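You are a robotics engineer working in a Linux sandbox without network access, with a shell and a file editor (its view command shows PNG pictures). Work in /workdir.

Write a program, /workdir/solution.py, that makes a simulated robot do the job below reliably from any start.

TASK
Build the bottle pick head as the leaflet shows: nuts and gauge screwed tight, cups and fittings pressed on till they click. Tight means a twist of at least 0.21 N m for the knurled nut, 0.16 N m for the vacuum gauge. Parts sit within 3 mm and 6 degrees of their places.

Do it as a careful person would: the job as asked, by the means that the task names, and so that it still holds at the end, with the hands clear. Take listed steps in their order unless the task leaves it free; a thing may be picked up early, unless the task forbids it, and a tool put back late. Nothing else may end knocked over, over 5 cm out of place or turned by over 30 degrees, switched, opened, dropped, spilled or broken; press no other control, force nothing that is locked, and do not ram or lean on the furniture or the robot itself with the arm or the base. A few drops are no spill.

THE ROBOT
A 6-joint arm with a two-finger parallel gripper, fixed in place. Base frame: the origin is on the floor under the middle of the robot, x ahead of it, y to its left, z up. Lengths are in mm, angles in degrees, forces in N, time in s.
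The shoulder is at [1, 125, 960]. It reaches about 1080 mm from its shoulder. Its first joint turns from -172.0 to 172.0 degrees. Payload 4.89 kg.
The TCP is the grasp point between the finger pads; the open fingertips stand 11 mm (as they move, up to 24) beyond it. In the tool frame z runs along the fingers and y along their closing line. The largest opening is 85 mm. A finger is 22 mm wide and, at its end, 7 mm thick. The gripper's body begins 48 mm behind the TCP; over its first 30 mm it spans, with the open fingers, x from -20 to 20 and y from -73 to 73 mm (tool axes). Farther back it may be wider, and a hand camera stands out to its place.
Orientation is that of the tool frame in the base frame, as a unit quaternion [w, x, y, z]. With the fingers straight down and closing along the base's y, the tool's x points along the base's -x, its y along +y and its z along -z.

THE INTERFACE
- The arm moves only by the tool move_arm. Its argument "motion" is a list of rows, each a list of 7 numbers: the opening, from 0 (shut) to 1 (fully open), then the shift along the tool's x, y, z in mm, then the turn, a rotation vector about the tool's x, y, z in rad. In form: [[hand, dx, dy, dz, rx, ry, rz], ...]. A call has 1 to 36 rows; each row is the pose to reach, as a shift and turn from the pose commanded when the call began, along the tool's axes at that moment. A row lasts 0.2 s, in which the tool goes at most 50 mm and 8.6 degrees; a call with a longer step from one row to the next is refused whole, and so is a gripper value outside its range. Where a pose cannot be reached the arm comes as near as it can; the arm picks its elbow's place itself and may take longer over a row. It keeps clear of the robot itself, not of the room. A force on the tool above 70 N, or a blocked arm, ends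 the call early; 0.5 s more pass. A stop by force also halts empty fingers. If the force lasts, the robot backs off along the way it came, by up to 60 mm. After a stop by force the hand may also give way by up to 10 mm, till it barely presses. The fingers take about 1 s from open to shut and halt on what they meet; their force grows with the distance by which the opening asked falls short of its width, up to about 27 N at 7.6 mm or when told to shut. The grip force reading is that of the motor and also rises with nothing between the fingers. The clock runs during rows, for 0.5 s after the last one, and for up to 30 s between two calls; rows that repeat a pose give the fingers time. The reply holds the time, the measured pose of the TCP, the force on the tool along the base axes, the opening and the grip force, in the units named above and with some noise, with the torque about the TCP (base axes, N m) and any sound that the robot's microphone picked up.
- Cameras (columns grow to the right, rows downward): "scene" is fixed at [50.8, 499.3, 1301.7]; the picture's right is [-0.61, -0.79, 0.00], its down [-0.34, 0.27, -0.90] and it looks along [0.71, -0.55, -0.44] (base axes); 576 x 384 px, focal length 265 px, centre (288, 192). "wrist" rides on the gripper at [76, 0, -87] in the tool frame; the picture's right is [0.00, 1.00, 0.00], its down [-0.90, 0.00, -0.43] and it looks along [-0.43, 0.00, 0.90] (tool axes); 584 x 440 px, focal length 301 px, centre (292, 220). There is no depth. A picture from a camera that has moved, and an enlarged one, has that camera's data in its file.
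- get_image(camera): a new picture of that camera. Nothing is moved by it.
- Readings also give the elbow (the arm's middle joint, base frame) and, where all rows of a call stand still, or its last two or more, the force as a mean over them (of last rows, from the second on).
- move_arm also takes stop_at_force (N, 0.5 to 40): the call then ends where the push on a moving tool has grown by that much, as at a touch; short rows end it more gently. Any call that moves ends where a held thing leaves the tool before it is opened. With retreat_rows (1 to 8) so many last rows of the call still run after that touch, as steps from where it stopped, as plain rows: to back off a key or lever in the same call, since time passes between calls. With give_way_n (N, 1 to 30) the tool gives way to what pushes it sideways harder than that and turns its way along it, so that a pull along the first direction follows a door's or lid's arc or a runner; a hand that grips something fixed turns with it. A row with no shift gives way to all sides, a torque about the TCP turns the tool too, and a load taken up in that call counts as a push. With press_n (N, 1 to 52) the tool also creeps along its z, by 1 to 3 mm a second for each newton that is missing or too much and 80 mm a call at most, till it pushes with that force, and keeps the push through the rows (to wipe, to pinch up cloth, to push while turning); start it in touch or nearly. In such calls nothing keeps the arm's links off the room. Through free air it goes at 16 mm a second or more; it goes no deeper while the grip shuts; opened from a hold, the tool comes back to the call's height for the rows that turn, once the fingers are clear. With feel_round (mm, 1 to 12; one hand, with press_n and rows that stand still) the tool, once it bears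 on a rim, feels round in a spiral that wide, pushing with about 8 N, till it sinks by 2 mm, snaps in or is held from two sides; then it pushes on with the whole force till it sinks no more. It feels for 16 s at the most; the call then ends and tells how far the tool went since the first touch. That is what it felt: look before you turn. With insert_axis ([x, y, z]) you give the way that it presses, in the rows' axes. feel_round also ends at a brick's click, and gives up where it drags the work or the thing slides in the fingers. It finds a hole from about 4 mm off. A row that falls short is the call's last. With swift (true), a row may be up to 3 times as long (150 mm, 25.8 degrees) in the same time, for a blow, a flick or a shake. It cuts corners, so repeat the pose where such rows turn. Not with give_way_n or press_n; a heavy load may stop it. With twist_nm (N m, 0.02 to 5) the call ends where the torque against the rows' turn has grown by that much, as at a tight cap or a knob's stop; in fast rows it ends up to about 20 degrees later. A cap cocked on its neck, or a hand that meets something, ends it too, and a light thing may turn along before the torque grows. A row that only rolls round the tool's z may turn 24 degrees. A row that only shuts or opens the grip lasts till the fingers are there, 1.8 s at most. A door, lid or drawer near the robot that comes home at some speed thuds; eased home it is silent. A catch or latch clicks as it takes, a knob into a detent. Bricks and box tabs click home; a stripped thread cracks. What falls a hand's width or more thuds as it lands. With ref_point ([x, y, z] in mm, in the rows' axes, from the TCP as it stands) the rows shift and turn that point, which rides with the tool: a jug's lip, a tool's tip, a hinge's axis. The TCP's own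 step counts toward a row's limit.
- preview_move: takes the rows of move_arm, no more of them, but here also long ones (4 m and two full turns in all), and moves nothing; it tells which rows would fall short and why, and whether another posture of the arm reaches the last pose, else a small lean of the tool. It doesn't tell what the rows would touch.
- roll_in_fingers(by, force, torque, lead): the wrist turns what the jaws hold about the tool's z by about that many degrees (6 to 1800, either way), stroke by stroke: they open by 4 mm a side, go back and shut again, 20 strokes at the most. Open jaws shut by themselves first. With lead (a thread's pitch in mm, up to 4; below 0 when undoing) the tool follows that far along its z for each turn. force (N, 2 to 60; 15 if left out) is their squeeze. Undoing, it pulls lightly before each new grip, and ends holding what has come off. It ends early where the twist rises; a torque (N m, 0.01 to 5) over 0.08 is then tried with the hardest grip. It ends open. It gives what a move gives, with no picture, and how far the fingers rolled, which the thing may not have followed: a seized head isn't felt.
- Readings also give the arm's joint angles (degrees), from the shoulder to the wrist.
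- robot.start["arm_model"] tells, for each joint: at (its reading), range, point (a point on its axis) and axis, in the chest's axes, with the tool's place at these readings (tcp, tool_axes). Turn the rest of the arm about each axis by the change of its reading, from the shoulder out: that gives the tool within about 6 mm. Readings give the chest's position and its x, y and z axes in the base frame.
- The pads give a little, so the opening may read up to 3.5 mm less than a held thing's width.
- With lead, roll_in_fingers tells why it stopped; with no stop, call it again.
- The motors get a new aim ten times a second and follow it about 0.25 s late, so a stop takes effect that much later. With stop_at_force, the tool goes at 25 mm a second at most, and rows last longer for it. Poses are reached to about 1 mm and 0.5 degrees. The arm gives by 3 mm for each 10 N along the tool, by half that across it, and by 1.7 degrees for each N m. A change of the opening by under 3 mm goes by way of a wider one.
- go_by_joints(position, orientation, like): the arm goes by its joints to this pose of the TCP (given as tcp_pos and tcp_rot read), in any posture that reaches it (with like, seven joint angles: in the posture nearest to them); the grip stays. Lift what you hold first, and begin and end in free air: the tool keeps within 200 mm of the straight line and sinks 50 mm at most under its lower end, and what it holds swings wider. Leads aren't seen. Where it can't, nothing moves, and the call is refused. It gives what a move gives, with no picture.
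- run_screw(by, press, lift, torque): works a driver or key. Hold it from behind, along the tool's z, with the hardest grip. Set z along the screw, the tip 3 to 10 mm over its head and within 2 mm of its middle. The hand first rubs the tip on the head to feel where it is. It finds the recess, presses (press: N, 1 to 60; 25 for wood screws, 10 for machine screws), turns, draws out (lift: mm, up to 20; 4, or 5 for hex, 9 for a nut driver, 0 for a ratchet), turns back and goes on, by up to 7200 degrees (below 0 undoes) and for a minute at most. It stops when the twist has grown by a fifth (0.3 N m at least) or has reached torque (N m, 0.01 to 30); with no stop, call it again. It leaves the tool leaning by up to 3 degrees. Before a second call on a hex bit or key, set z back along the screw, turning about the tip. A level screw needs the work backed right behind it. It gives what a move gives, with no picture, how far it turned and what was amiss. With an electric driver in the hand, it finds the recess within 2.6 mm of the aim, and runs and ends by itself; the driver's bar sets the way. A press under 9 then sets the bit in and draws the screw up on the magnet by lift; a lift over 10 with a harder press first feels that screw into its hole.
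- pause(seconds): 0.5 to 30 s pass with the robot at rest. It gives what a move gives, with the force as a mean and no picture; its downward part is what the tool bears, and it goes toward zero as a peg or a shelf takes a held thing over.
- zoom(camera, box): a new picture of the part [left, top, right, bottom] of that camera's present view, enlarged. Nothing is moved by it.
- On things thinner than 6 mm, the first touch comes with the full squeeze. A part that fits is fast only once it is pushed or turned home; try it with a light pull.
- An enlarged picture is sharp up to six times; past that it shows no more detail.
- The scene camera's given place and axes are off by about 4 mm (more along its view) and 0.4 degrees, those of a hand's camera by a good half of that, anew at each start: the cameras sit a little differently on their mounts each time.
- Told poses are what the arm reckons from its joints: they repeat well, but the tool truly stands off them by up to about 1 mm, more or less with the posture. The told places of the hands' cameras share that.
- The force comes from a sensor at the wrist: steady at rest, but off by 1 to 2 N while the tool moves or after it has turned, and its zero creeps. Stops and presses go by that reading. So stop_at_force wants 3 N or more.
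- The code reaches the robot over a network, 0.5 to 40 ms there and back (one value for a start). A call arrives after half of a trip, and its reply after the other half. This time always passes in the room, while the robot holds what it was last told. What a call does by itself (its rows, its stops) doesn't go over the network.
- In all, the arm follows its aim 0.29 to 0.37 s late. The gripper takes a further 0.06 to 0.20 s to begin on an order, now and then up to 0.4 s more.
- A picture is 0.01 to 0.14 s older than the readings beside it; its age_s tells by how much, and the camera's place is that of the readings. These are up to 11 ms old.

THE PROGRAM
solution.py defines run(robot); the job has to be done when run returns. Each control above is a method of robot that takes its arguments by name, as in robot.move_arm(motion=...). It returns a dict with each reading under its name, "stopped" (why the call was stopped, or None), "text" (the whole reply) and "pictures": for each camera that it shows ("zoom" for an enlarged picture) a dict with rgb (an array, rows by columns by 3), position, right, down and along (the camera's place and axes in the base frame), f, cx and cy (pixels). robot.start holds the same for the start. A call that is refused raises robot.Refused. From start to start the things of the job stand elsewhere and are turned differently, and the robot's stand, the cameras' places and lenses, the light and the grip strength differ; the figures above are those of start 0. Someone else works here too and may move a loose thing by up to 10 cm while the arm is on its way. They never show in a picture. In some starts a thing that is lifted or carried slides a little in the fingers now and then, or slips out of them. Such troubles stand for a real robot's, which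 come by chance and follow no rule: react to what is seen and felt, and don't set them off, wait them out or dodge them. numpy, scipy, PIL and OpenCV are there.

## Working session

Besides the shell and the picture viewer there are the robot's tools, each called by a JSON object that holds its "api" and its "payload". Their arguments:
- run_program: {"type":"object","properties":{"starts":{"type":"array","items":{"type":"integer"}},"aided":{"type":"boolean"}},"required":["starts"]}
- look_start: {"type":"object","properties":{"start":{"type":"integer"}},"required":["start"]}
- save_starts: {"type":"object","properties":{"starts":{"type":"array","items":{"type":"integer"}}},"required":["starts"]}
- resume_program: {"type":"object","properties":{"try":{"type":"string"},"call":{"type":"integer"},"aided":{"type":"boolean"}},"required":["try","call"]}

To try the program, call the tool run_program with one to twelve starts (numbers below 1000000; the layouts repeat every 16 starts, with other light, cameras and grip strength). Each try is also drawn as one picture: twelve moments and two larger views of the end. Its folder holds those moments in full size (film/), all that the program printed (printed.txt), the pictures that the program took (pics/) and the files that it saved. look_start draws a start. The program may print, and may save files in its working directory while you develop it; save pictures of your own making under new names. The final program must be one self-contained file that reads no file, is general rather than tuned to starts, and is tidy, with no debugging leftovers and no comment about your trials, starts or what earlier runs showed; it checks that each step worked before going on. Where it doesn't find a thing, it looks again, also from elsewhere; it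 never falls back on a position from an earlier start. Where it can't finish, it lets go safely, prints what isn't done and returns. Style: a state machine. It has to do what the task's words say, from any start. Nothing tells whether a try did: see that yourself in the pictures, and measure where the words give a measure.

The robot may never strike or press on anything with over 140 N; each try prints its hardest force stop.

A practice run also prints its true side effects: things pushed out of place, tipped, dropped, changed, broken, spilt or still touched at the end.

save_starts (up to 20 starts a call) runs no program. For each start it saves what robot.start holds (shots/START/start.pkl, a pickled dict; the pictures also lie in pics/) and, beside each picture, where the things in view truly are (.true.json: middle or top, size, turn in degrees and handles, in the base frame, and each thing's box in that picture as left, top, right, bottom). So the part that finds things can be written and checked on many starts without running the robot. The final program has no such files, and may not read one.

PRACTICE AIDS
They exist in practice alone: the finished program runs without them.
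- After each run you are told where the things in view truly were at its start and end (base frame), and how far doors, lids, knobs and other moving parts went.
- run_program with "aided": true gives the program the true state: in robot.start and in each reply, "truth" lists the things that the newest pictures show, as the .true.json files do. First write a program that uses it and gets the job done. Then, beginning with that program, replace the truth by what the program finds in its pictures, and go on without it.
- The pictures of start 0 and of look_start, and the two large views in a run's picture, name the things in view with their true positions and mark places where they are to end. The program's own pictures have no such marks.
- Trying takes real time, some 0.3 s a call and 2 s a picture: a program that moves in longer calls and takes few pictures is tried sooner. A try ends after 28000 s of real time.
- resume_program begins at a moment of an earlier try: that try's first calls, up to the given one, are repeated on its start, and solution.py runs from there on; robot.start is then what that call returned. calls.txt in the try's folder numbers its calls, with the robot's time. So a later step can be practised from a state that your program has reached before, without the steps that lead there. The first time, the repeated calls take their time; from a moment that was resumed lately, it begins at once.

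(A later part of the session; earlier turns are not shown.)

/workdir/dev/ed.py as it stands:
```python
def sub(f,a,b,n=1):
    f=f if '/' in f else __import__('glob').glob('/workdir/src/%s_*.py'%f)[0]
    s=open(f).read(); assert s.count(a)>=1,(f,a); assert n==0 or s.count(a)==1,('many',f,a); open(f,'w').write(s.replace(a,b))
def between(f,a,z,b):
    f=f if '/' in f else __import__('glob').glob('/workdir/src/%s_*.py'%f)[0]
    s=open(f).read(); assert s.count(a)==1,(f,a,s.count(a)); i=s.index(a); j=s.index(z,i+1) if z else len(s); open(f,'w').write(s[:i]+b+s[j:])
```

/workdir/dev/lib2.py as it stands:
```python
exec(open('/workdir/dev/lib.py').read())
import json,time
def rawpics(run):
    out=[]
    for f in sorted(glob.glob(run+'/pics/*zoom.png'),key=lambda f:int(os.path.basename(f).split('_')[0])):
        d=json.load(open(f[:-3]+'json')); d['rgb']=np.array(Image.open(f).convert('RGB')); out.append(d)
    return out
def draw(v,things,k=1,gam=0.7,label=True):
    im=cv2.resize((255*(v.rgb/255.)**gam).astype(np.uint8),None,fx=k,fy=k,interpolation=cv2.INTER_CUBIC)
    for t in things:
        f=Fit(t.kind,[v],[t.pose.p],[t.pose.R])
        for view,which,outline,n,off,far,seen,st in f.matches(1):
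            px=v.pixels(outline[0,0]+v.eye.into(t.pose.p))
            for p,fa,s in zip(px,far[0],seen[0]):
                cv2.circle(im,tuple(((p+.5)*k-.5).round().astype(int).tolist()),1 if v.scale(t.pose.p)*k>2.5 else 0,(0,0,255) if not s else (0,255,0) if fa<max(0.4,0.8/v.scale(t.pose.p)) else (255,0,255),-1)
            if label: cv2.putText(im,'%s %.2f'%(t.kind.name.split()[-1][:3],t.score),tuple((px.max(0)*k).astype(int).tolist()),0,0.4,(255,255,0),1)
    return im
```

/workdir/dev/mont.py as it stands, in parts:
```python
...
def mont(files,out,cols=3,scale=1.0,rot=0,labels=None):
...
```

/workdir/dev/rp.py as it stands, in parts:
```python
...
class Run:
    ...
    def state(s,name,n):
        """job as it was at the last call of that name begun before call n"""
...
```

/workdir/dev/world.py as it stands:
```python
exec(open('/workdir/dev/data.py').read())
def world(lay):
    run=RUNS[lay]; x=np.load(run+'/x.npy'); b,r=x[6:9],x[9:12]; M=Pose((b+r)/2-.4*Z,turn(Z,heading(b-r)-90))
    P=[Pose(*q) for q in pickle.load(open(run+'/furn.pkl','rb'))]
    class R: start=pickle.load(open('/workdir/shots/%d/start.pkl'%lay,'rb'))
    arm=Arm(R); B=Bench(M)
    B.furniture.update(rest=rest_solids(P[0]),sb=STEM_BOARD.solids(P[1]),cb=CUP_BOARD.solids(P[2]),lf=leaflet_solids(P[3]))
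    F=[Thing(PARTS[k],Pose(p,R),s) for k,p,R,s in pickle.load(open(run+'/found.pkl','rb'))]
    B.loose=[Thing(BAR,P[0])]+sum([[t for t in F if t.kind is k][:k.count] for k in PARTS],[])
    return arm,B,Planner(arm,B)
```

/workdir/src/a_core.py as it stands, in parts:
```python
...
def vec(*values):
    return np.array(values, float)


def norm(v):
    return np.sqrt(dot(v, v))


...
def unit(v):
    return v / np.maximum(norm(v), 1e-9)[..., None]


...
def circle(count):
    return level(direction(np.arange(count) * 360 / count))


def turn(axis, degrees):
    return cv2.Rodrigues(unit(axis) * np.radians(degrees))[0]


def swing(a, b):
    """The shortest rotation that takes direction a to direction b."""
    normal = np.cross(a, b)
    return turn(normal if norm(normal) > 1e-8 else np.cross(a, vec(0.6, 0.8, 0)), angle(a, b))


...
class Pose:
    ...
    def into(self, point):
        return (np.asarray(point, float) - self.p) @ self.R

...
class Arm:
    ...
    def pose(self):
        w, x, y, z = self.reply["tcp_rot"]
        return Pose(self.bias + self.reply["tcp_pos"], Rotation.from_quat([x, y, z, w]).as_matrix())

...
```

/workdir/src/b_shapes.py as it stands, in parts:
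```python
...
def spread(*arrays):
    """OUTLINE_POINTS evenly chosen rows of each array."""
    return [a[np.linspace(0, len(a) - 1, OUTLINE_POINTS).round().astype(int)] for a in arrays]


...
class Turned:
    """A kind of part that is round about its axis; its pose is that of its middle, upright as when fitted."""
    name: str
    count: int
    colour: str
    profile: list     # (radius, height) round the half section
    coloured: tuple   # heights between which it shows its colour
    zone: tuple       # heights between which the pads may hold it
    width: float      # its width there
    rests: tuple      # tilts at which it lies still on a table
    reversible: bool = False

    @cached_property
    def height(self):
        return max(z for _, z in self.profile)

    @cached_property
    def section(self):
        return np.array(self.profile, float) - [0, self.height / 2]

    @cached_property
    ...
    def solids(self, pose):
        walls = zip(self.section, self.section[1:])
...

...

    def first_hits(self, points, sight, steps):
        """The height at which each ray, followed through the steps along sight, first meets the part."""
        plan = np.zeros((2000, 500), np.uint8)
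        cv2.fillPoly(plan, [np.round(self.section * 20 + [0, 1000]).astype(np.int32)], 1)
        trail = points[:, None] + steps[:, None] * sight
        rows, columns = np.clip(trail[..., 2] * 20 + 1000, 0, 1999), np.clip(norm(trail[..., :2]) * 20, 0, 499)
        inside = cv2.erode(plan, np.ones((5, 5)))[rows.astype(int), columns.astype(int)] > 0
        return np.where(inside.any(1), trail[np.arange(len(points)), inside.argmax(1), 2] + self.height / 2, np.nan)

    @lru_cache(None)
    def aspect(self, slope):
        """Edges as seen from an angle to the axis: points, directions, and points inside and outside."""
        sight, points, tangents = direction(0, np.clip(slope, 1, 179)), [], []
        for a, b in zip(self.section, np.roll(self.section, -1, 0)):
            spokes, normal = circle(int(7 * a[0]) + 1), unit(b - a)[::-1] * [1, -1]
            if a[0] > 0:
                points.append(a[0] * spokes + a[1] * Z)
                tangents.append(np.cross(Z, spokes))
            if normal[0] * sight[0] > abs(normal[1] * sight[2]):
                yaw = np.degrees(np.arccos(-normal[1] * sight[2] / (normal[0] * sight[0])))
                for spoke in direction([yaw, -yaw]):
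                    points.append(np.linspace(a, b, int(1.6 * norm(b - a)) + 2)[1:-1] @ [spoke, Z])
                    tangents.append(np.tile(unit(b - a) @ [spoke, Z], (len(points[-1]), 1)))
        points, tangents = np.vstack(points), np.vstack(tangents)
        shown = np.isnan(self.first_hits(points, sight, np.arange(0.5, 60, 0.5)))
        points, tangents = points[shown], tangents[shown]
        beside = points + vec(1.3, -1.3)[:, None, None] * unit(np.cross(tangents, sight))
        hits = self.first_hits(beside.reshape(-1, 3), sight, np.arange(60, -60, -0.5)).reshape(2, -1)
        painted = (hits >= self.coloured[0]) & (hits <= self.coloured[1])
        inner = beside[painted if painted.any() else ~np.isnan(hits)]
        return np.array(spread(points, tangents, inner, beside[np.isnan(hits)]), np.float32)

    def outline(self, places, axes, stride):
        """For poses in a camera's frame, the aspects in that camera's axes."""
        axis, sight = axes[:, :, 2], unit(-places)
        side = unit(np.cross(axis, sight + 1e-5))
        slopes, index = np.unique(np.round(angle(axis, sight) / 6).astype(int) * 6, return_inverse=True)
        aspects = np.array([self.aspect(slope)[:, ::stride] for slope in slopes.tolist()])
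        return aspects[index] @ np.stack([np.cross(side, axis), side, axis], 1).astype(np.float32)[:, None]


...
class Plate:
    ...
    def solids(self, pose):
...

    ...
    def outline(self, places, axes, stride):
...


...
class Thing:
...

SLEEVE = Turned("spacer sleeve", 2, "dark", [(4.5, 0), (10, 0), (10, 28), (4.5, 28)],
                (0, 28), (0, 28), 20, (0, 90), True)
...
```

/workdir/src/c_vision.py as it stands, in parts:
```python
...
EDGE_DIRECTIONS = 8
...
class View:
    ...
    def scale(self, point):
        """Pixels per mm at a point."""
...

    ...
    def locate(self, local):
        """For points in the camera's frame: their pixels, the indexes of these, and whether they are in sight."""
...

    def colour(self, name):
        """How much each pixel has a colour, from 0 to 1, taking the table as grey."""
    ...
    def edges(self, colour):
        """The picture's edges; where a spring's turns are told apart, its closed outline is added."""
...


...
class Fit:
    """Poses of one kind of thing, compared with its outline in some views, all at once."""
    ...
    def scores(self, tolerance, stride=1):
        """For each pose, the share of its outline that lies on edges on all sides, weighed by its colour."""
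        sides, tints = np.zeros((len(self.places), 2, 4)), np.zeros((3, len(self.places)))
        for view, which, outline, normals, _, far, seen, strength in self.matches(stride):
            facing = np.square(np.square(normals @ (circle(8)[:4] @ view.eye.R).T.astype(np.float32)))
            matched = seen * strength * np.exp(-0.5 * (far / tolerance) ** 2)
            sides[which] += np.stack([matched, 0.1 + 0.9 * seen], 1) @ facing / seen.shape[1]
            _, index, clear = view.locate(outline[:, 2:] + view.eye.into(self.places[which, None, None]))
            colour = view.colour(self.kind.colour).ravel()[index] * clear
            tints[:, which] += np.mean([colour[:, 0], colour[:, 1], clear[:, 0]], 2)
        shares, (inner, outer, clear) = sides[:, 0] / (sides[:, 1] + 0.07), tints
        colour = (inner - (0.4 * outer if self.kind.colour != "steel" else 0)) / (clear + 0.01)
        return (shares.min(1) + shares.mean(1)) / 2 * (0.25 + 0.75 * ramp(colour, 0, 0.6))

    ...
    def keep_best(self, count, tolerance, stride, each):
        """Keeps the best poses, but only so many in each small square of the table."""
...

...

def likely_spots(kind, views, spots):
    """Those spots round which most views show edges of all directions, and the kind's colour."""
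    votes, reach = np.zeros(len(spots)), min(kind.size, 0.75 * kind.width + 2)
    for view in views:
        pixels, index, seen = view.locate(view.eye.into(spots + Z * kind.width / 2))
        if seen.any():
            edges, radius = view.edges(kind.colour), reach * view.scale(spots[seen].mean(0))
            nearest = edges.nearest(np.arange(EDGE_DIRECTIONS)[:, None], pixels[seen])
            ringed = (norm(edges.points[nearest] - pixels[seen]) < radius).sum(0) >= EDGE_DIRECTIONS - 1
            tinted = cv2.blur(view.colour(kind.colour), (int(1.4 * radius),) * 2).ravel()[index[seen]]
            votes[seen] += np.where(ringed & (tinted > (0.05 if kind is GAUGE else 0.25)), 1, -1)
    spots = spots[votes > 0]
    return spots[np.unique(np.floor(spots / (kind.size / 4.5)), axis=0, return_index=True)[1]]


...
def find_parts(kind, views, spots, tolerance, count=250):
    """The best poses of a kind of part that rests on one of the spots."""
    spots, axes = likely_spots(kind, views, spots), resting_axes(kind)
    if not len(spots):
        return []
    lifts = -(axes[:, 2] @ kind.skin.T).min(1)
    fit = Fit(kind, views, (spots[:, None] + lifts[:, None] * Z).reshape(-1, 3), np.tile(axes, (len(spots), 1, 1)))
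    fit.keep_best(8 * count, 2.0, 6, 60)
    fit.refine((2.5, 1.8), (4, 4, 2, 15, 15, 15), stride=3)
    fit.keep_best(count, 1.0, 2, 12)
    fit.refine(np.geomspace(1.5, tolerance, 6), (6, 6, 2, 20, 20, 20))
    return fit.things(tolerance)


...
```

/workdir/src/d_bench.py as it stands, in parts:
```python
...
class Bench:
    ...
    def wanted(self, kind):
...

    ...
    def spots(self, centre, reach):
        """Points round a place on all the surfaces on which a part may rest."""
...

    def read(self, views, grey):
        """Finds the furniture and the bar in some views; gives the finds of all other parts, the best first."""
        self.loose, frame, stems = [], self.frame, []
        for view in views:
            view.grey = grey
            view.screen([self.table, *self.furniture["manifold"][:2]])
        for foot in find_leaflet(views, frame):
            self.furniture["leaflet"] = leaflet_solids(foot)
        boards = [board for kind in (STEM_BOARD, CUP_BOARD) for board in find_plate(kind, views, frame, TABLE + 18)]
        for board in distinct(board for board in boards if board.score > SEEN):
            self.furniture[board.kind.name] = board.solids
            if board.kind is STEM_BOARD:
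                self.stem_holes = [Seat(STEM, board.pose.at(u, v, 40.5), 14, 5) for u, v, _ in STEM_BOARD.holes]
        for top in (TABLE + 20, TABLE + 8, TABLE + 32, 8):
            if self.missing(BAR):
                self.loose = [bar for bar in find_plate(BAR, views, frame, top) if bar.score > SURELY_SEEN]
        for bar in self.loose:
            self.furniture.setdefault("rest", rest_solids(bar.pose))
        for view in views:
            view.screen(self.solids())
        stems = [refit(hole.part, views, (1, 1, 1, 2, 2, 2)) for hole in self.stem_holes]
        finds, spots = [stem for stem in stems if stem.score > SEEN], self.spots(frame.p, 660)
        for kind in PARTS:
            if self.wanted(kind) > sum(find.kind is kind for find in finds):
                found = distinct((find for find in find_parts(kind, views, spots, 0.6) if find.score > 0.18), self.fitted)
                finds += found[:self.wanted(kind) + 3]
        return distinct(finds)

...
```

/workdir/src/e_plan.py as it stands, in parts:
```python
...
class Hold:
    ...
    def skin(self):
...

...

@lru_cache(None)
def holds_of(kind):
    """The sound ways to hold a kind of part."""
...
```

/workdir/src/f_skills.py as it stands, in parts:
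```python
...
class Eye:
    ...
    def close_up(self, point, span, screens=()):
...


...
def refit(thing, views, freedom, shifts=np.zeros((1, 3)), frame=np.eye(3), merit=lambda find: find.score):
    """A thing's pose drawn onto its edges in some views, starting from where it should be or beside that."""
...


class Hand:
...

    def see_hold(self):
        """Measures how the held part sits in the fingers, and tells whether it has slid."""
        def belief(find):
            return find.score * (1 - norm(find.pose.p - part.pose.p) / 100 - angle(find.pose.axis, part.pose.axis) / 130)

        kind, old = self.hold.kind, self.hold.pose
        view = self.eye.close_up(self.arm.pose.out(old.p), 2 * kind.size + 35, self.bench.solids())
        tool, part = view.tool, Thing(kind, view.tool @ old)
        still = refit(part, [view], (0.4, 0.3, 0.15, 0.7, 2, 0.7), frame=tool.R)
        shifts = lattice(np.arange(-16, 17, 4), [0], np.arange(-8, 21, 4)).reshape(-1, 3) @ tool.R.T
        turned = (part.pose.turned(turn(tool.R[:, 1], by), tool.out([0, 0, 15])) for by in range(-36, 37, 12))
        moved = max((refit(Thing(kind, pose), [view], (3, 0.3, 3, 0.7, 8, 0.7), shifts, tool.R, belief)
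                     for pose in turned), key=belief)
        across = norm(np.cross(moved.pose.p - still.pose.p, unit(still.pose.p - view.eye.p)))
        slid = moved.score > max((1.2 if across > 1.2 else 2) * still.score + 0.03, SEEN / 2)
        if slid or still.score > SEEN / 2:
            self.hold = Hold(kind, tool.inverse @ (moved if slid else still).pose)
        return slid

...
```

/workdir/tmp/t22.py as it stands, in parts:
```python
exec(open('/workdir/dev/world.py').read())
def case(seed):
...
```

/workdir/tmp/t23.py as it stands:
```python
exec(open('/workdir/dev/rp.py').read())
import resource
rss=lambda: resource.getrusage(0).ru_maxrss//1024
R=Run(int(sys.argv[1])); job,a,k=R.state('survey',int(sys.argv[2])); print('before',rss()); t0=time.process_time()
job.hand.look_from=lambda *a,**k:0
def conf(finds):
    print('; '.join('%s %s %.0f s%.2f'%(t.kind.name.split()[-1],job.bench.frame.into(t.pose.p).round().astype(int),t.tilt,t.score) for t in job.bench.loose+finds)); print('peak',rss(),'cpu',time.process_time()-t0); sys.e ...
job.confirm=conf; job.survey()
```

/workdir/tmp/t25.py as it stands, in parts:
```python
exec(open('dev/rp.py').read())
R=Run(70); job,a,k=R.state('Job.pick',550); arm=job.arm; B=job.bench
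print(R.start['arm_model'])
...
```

View /workdir/tmp/m.png

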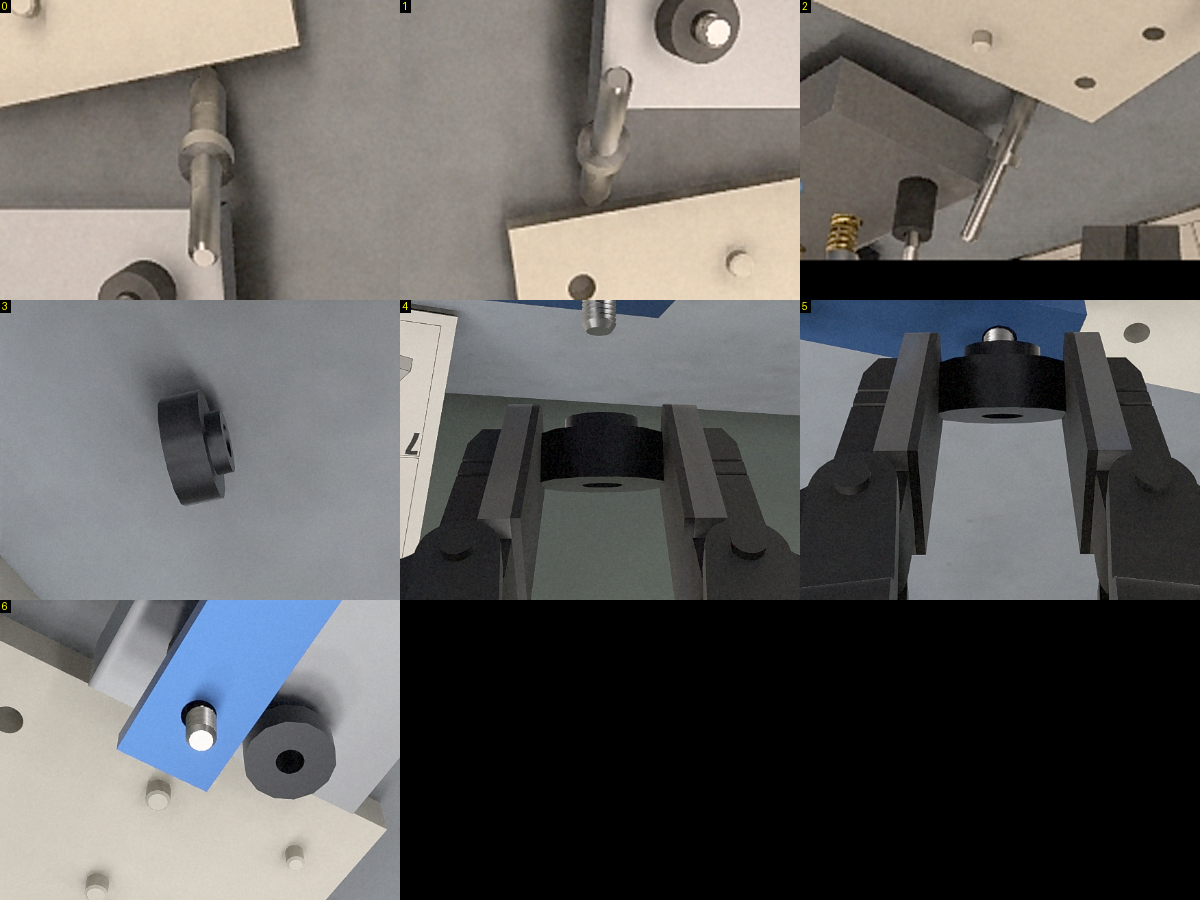

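```bash
cd /workdir && cat > tmp/t26.py <<'EOF'
exec(open('dev/rp.py').read())
ims=[]
for s,n in ((66,373),(66,375),(70,596),(70,391),(73,297),(70,557)):
    R=Run(s)
    if n==557:
        job,a,k=R.state('Job.pick',n-1); job.arm.reply=R.rec[n-2][2]; t=job.thing; v=job.eye.close_up(t.pose.p,80,job.bench.solids([t]))
    else:
        job,a,k=R.state('see_hold',n-1); h=job.hand.hold if n!=375 else h; job.hand.see_hold(); v=R.views[0]; t=Thing(h.kind,v.tool@h.pose)
    t=refit(t,[v],(.4,.3,.15,.7,2,.7),frame=v.tool.R)
    im=draw(v,[t],gam=.5); e=v.edges('x'); 
    for p in e.points[1:].round().astype(int): im[min(p[1],439),min(p[0],583)]=(255,255,0)
    ims.append(im)
mont(ims,'tmp/m.png',3,.85)
EOF
python tmp/t26.py
```

```text
(no output)
```

View /workdir/tmp/m.png

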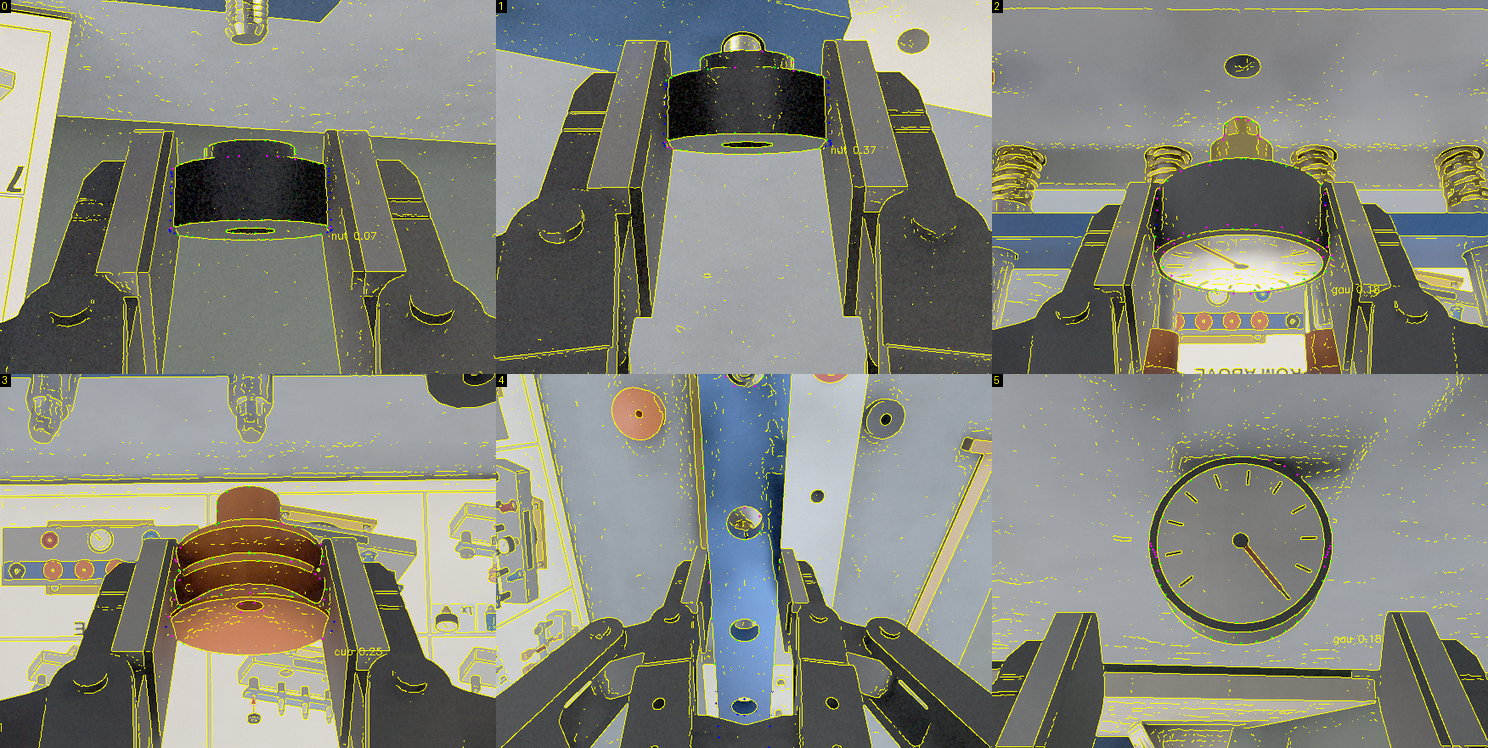

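```bash
cd /workdir && python - <<'EOF'
exec(open('/workdir/dev/ed.py').read())
# scoring
sub('c','''        sides, tints = np.zeros((len(self.places), 2, 4)), np.zeros((3, len(self.places)))
''','''        sides, tints = np.zeros((len(self.places), 2, 4)), np.zeros((3, len(self.places)))
        across = circle(8)[:4] @ swing(-Z, sum(view.eye.axis for view in self.views)).T
''')
sub('c','(circle(8)[:4] @ view.eye.R).T','(across @ view.eye.R).T')
# painted predicate, no count
sub('b','''    count: int
''','')
sub('b','''    coloured: tuple   # heights between which it shows its colour
''','')
sub('b','''    reversible: bool = False
''','''    reversible: bool = False
    painted: tuple = (-1, -1)  # the radius and the height beyond which it shows its colour
''')
between('b','    def first_hits(','    @lru_cache(None)\n    def aspect','''    def first_hits(self, points, sight, steps):
        """Whether each ray, followed through the steps along sight, meets the part, and where it first does."""
        plan = np.zeros((2000, 500), np.uint8)
        cv2.fillPoly(plan, [np.round(self.section * 20 + [0, 1000]).astype(np.int32)], 1)
        trail = points[:, None] + steps[:, None] * sight
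        rows, columns = np.clip(trail[..., 2] * 20 + 1000, 0, 1999), np.clip(norm(trail[..., :2]) * 20, 0, 499)
        inside = cv2.erode(plan, np.ones((5, 5)))[rows.astype(int), columns.astype(int)] > 0
        return inside.any(1), trail[np.arange(len(points)), inside.argmax(1)]

''')
sub('b','shown = np.isnan(self.first_hits(points, sight, np.arange(0.5, 60, 0.5)))','shown = ~self.first_hits(points, sight, np.arange(0.5, 60, 0.5))[0]')
between('b','        beside = points + vec(1.3','    def outline(self, places, axes, stride):\n        """For','''        beside = np.vstack(points + vec(1.3, -1.3)[:, None, None] * unit(np.cross(tangents, sight)))
        met, hits = self.first_hits(beside, sight, np.arange(60, -60, -0.5))
        painted = met & (norm(hits[:, :2]) > self.painted[0]) & (hits[:, 2] + self.height / 2 > self.painted[1])
        return np.array(spread(points, tangents, beside[painted if painted.any() else met], beside[~met]), np.float32)

''')
between('b','SLEEVE = Turned(','PARTS = ','''SLEEVE = Turned("spacer sleeve", "dark", [(4.5, 0), (10, 0), (10, 28), (4.5, 28)],
                zone=(0, 28), width=20, rests=(0, 90), reversible=True)
SPRING = Turned("coil spring", "gold", [(6.1, 0), (7.4, 0), (7.4, 23), (6.1, 23)],
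                zone=(0, 23), width=15.8, rests=(0, 90), reversible=True)
STEM = Turned("cup stem", "steel",
              [(0, 0), (3.5, 0), (4.75, 1.5), (4.75, 43.5), (9, 43.5), (9, 50), (6, 50), (6, 81.5), (5, 84),
               (3.8, 84), (3.8, 90), (2.3, 92), (0, 92)],
              zone=(50, 81.5), width=12, rests=(90,))
NUT = Turned("knurled nut", "dark", [(4.2, 0), (8, 0), (8, 4), (13.8, 4), (13.8, 14), (4.2, 14)],
             zone=(4, 14), width=27.5, rests=(0, 90, 180))
CUP = Turned("suction cup", "red",
             [(4, 0), (7.4, 0), (7.4, 10), (16, 13.6), (16, 15), (11, 18.2), (16, 21.1), (16, 22.6), (11, 25),
              (17, 29.5), (2.9, 25.4)],
             zone=(13.6, 29.5), width=33, rests=(0, 58, 88, 180))
RED_FITTING, BLUE_FITTING = (
    Turned(colour + " air fitting", colour,
           [(0, 0), (3.3, 0), (4.75, 1.5), (4.75, 11), (9, 11), (9, 16.5), (8.4, 16.5), (8.4, 36), (2.9, 36),
            (2.9, 20), (0, 20)],
           zone=(16.5, 36), width=17, rests=(0, 90, 180), painted=(-1, 17)) for colour in ("red", "blue"))
GAUGE = Turned("vacuum gauge", "dark",
               [(0, 0), (3.3, 0), (4.75, 1.5), (4.75, 8), (8, 8), (8, 21), (17, 21), (20, 23), (20, 38), (18, 38),
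                (0, 38)],
               zone=(23, 38), width=40, rests=(0, 54, 90, 180), painted=(17.8, -1))
''')
sub('/workdir/dev/world.py','[:k.count]','[:B.wanted(k)]')
# thorough search
between('c','def likely_spots(','    fit.keep_best(8 * count','''def likely_places(kind, views, places):
    """Those places round which most views show edges of all directions, and the kind's colour."""
    votes, reach = np.zeros(len(places)), min(kind.size, 0.75 * kind.width + 2)
    for view in views:
        pixels, index, seen = view.locate(view.eye.into(places))
        if seen.any():
            edges, radius = view.edges(kind.colour), reach * view.scale(places[seen].mean(0))
            nearest = edges.nearest(np.arange(EDGE_DIRECTIONS)[:, None], pixels[seen])
            ringed = (norm(edges.points[nearest] - pixels[seen]) < radius).sum(0) >= EDGE_DIRECTIONS - 1
            tinted = cv2.blur(view.colour(kind.colour), (int(1.4 * radius),) * 2).ravel()[index[seen]]
            votes[seen] += np.where(ringed & (tinted > (0.05 if kind is GAUGE else 0.25)), 1, -1)
    places = places[votes > 0]
    return places[np.unique(np.floor(places / min(kind.size / 4.5, 6)), axis=0, return_index=True)[1]]


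def resting_axes(kind):
    """Ways in which a part may stand, lie or lean, and how high its middle then is, to within a few mm."""
    axes = []
    for tilt in np.linspace(0, 90, 4) if kind.reversible else np.linspace(0, 180, 15 if kind is STEM else 7):
        count = int((1.1 * kind.size + 3) * np.sin(np.radians(tilt))) + 1
        axes += [turn(Z, yaw) @ turn(Y, tilt) for yaw in np.arange(count) * 360 / count]
    axes = np.array(axes)
    return axes, -(axes[:, 2] @ kind.skin.T).min(1)


def find_parts(kind, views, spots, tolerance, count=250):
    """The best poses of a kind of part that rests on one of the spots."""
    (axes, lifts), fit = resting_axes(kind), Fit(kind, views, np.empty((0, 3)), np.empty((0, 3, 3)))
    layers = (lifts - lifts.min()) // 10
    for alike in (layers == layer for layer in np.unique(layers)):
        middles = likely_places(kind, views, spots + lifts[alike].mean() * Z)
        for some in np.array_split(middles, len(middles) * alike.sum() // 50000 + 1):
            places = some[:, None] + (lifts[alike] - lifts[alike].mean())[:, None] * Z
            fit = Fit(kind, views, np.vstack([fit.places, *places]), np.vstack([fit.axes] + len(some) * [axes[alike]]))
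            fit.keep_best(8 * count, 2.0, 6, 60)
''')
sub('c','''            fit.keep_best(8 * count, 2.0, 6, 60)
    fit.keep_best(8 * count, 2.0, 6, 60)
''','''            fit.keep_best(8 * count, 2.0, 6, 60)
''')
sub('d','self.loose, frame, stems = [], self.frame, []','self.loose, frame = [], self.frame')
EOF
python tmp/t23.py 84 320 & python tmp/t23.py 73 40; wait
```

```text
before 111
bar [-138   86  -37] 1 s0.74; nut [-160  335  -46] 0 s0.77; sleeve [-51 159 -38] 0 s0.74; nut [-54 -46 -45] 1 s0.73; fitting [-133 -110  -34] 0 s0.68; sleeve [-29 410 -20] 1 s0.67; stem [ 70 388  -3] 1 s0.62; cup [-150 -297  -38] 1 s0.60; stem [ 70 232  -3] 1 s0.60; cup [ -22 -291  -20] 1 s0.59; fitting [ 191 -237  -34] 3 s0.58; spring [-58 292 -22] 1 s0.57; cup [-121 -370  -38] 0 s0.57; stem [ 70 336  -3] 0 s0.56; stem [ 70 284  -3] 0 s0.54; spring [-90 335 -40] 1 s0.54; cup [124 -51 -38] 1 s0.51; spring [115 192 -39] 1 s0.48; spring [132 311 -40] 1 s0.47; nut [-210 -644  -38] 90 s0.27; sleeve [  73 -100  -42] 84 s0.27; nut [-19 151 -36] 119 s0.26; sleeve [ 73 100 -42] 84 s0.24; spring [ 79  83 -37] 84 s0.22; nut [-192 -657  -38] 90 s0.22; spring [ 83  60 -35] 74 s0.21; spring [ 78 -62 -37] 85 s0.21; fitting [-121  237  -23] 96 s0.20
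peak 251 cpu 42.671120711
before 115
bar [-115    0  -36] 0 s0.64; fitting [   9 -455  -34] 0 s0.64; nut [-136  392  -45] 3 s0.62; stem [ 45 388  -2] 1 s0.56; stem [ 54 336  -2] 0 s0.55; cup [ 148 -234  -35] 8 s0.54; fitting [-108 -333  -33] 1 s0.54; cup [ -96 -186  -35] 88 s0.54; cup [  24 -380  -19] 0 s0.53; cup [-61 -12 -37] 0 s0.51; nut [140 -40 -44] 5 s0.42; gauge [-184 -174  -32] 4 s0.35; stem [275  90  79] 154 s0.34; stem [248 -75  78] 154 s0.34; stem [259 -31  79] 152 s0.31; stem [255 -48  73] 141 s0.31; stem [289 212  73] 140 s0.29; stem [294 247  60] 66 s0.29; nut [-208 -642  -38] 90 s0.29; nut [  78 -105  -40] 94 s0.26; fitting [-114 -143  -23] 98 s0.21; nut [ -10 -156  -38] 100 s0.18
peak 281 cpu 100.235786351
```

```bash
cd /workdir && wc -l src/*.py && cat build.sh && ls . dev tmp
```

```text
  246 src/a_core.py
  326 src/b_shapes.py
  364 src/c_vision.py
  118 src/d_bench.py
  262 src/e_plan.py
  212 src/f_skills.py
  245 src/g_job.py
 1773 total
#!/bin/bash
# build.sh [dev [hookfile]]
cd /workdir; cat src/*.py > solution.py
if [ "$1" = dev ]; then cat dev/tail.py $2 >> solution.py; fi
python -c "import ast;ast.parse(open('solution.py').read())"; wc -l solution.py
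.:
build.sh
dev
lg
old
pics
runs
shots
solution.py
src
start0
tb
tmp

dev:
base.py
cal1.py
cal2.py
cal3.py
data.py
data1.py
ed.py
ex1.py
ex10.py
ex2.py
ex3.py
ex4.py
ex5.py
ex6.py
ex7.py
ex8.py
ex9.py
lib.py
lib2.py
mech_head.py
mont.py
plane.py
res_head.py
rp.py
showpics.py
sv.py
tail.py
truths.py
world.py

tmp:
a.png
b.png
m.png
m2.png
o1
o2
par.sh
ring.py
scenes0.png
scenes1.png
scenes2.png
scenes3.png
t1.py
t10.py
t11.py
t12.py
t13.py
t14.py
t2.py
t20.py
t21.py
t22.log
t22.py
t23.py
t24.py
t25.py
t26.py
t3.py
t4.py
t5.py
t6.py
t7.py
t8.py
t9.py
truths.pkl
```

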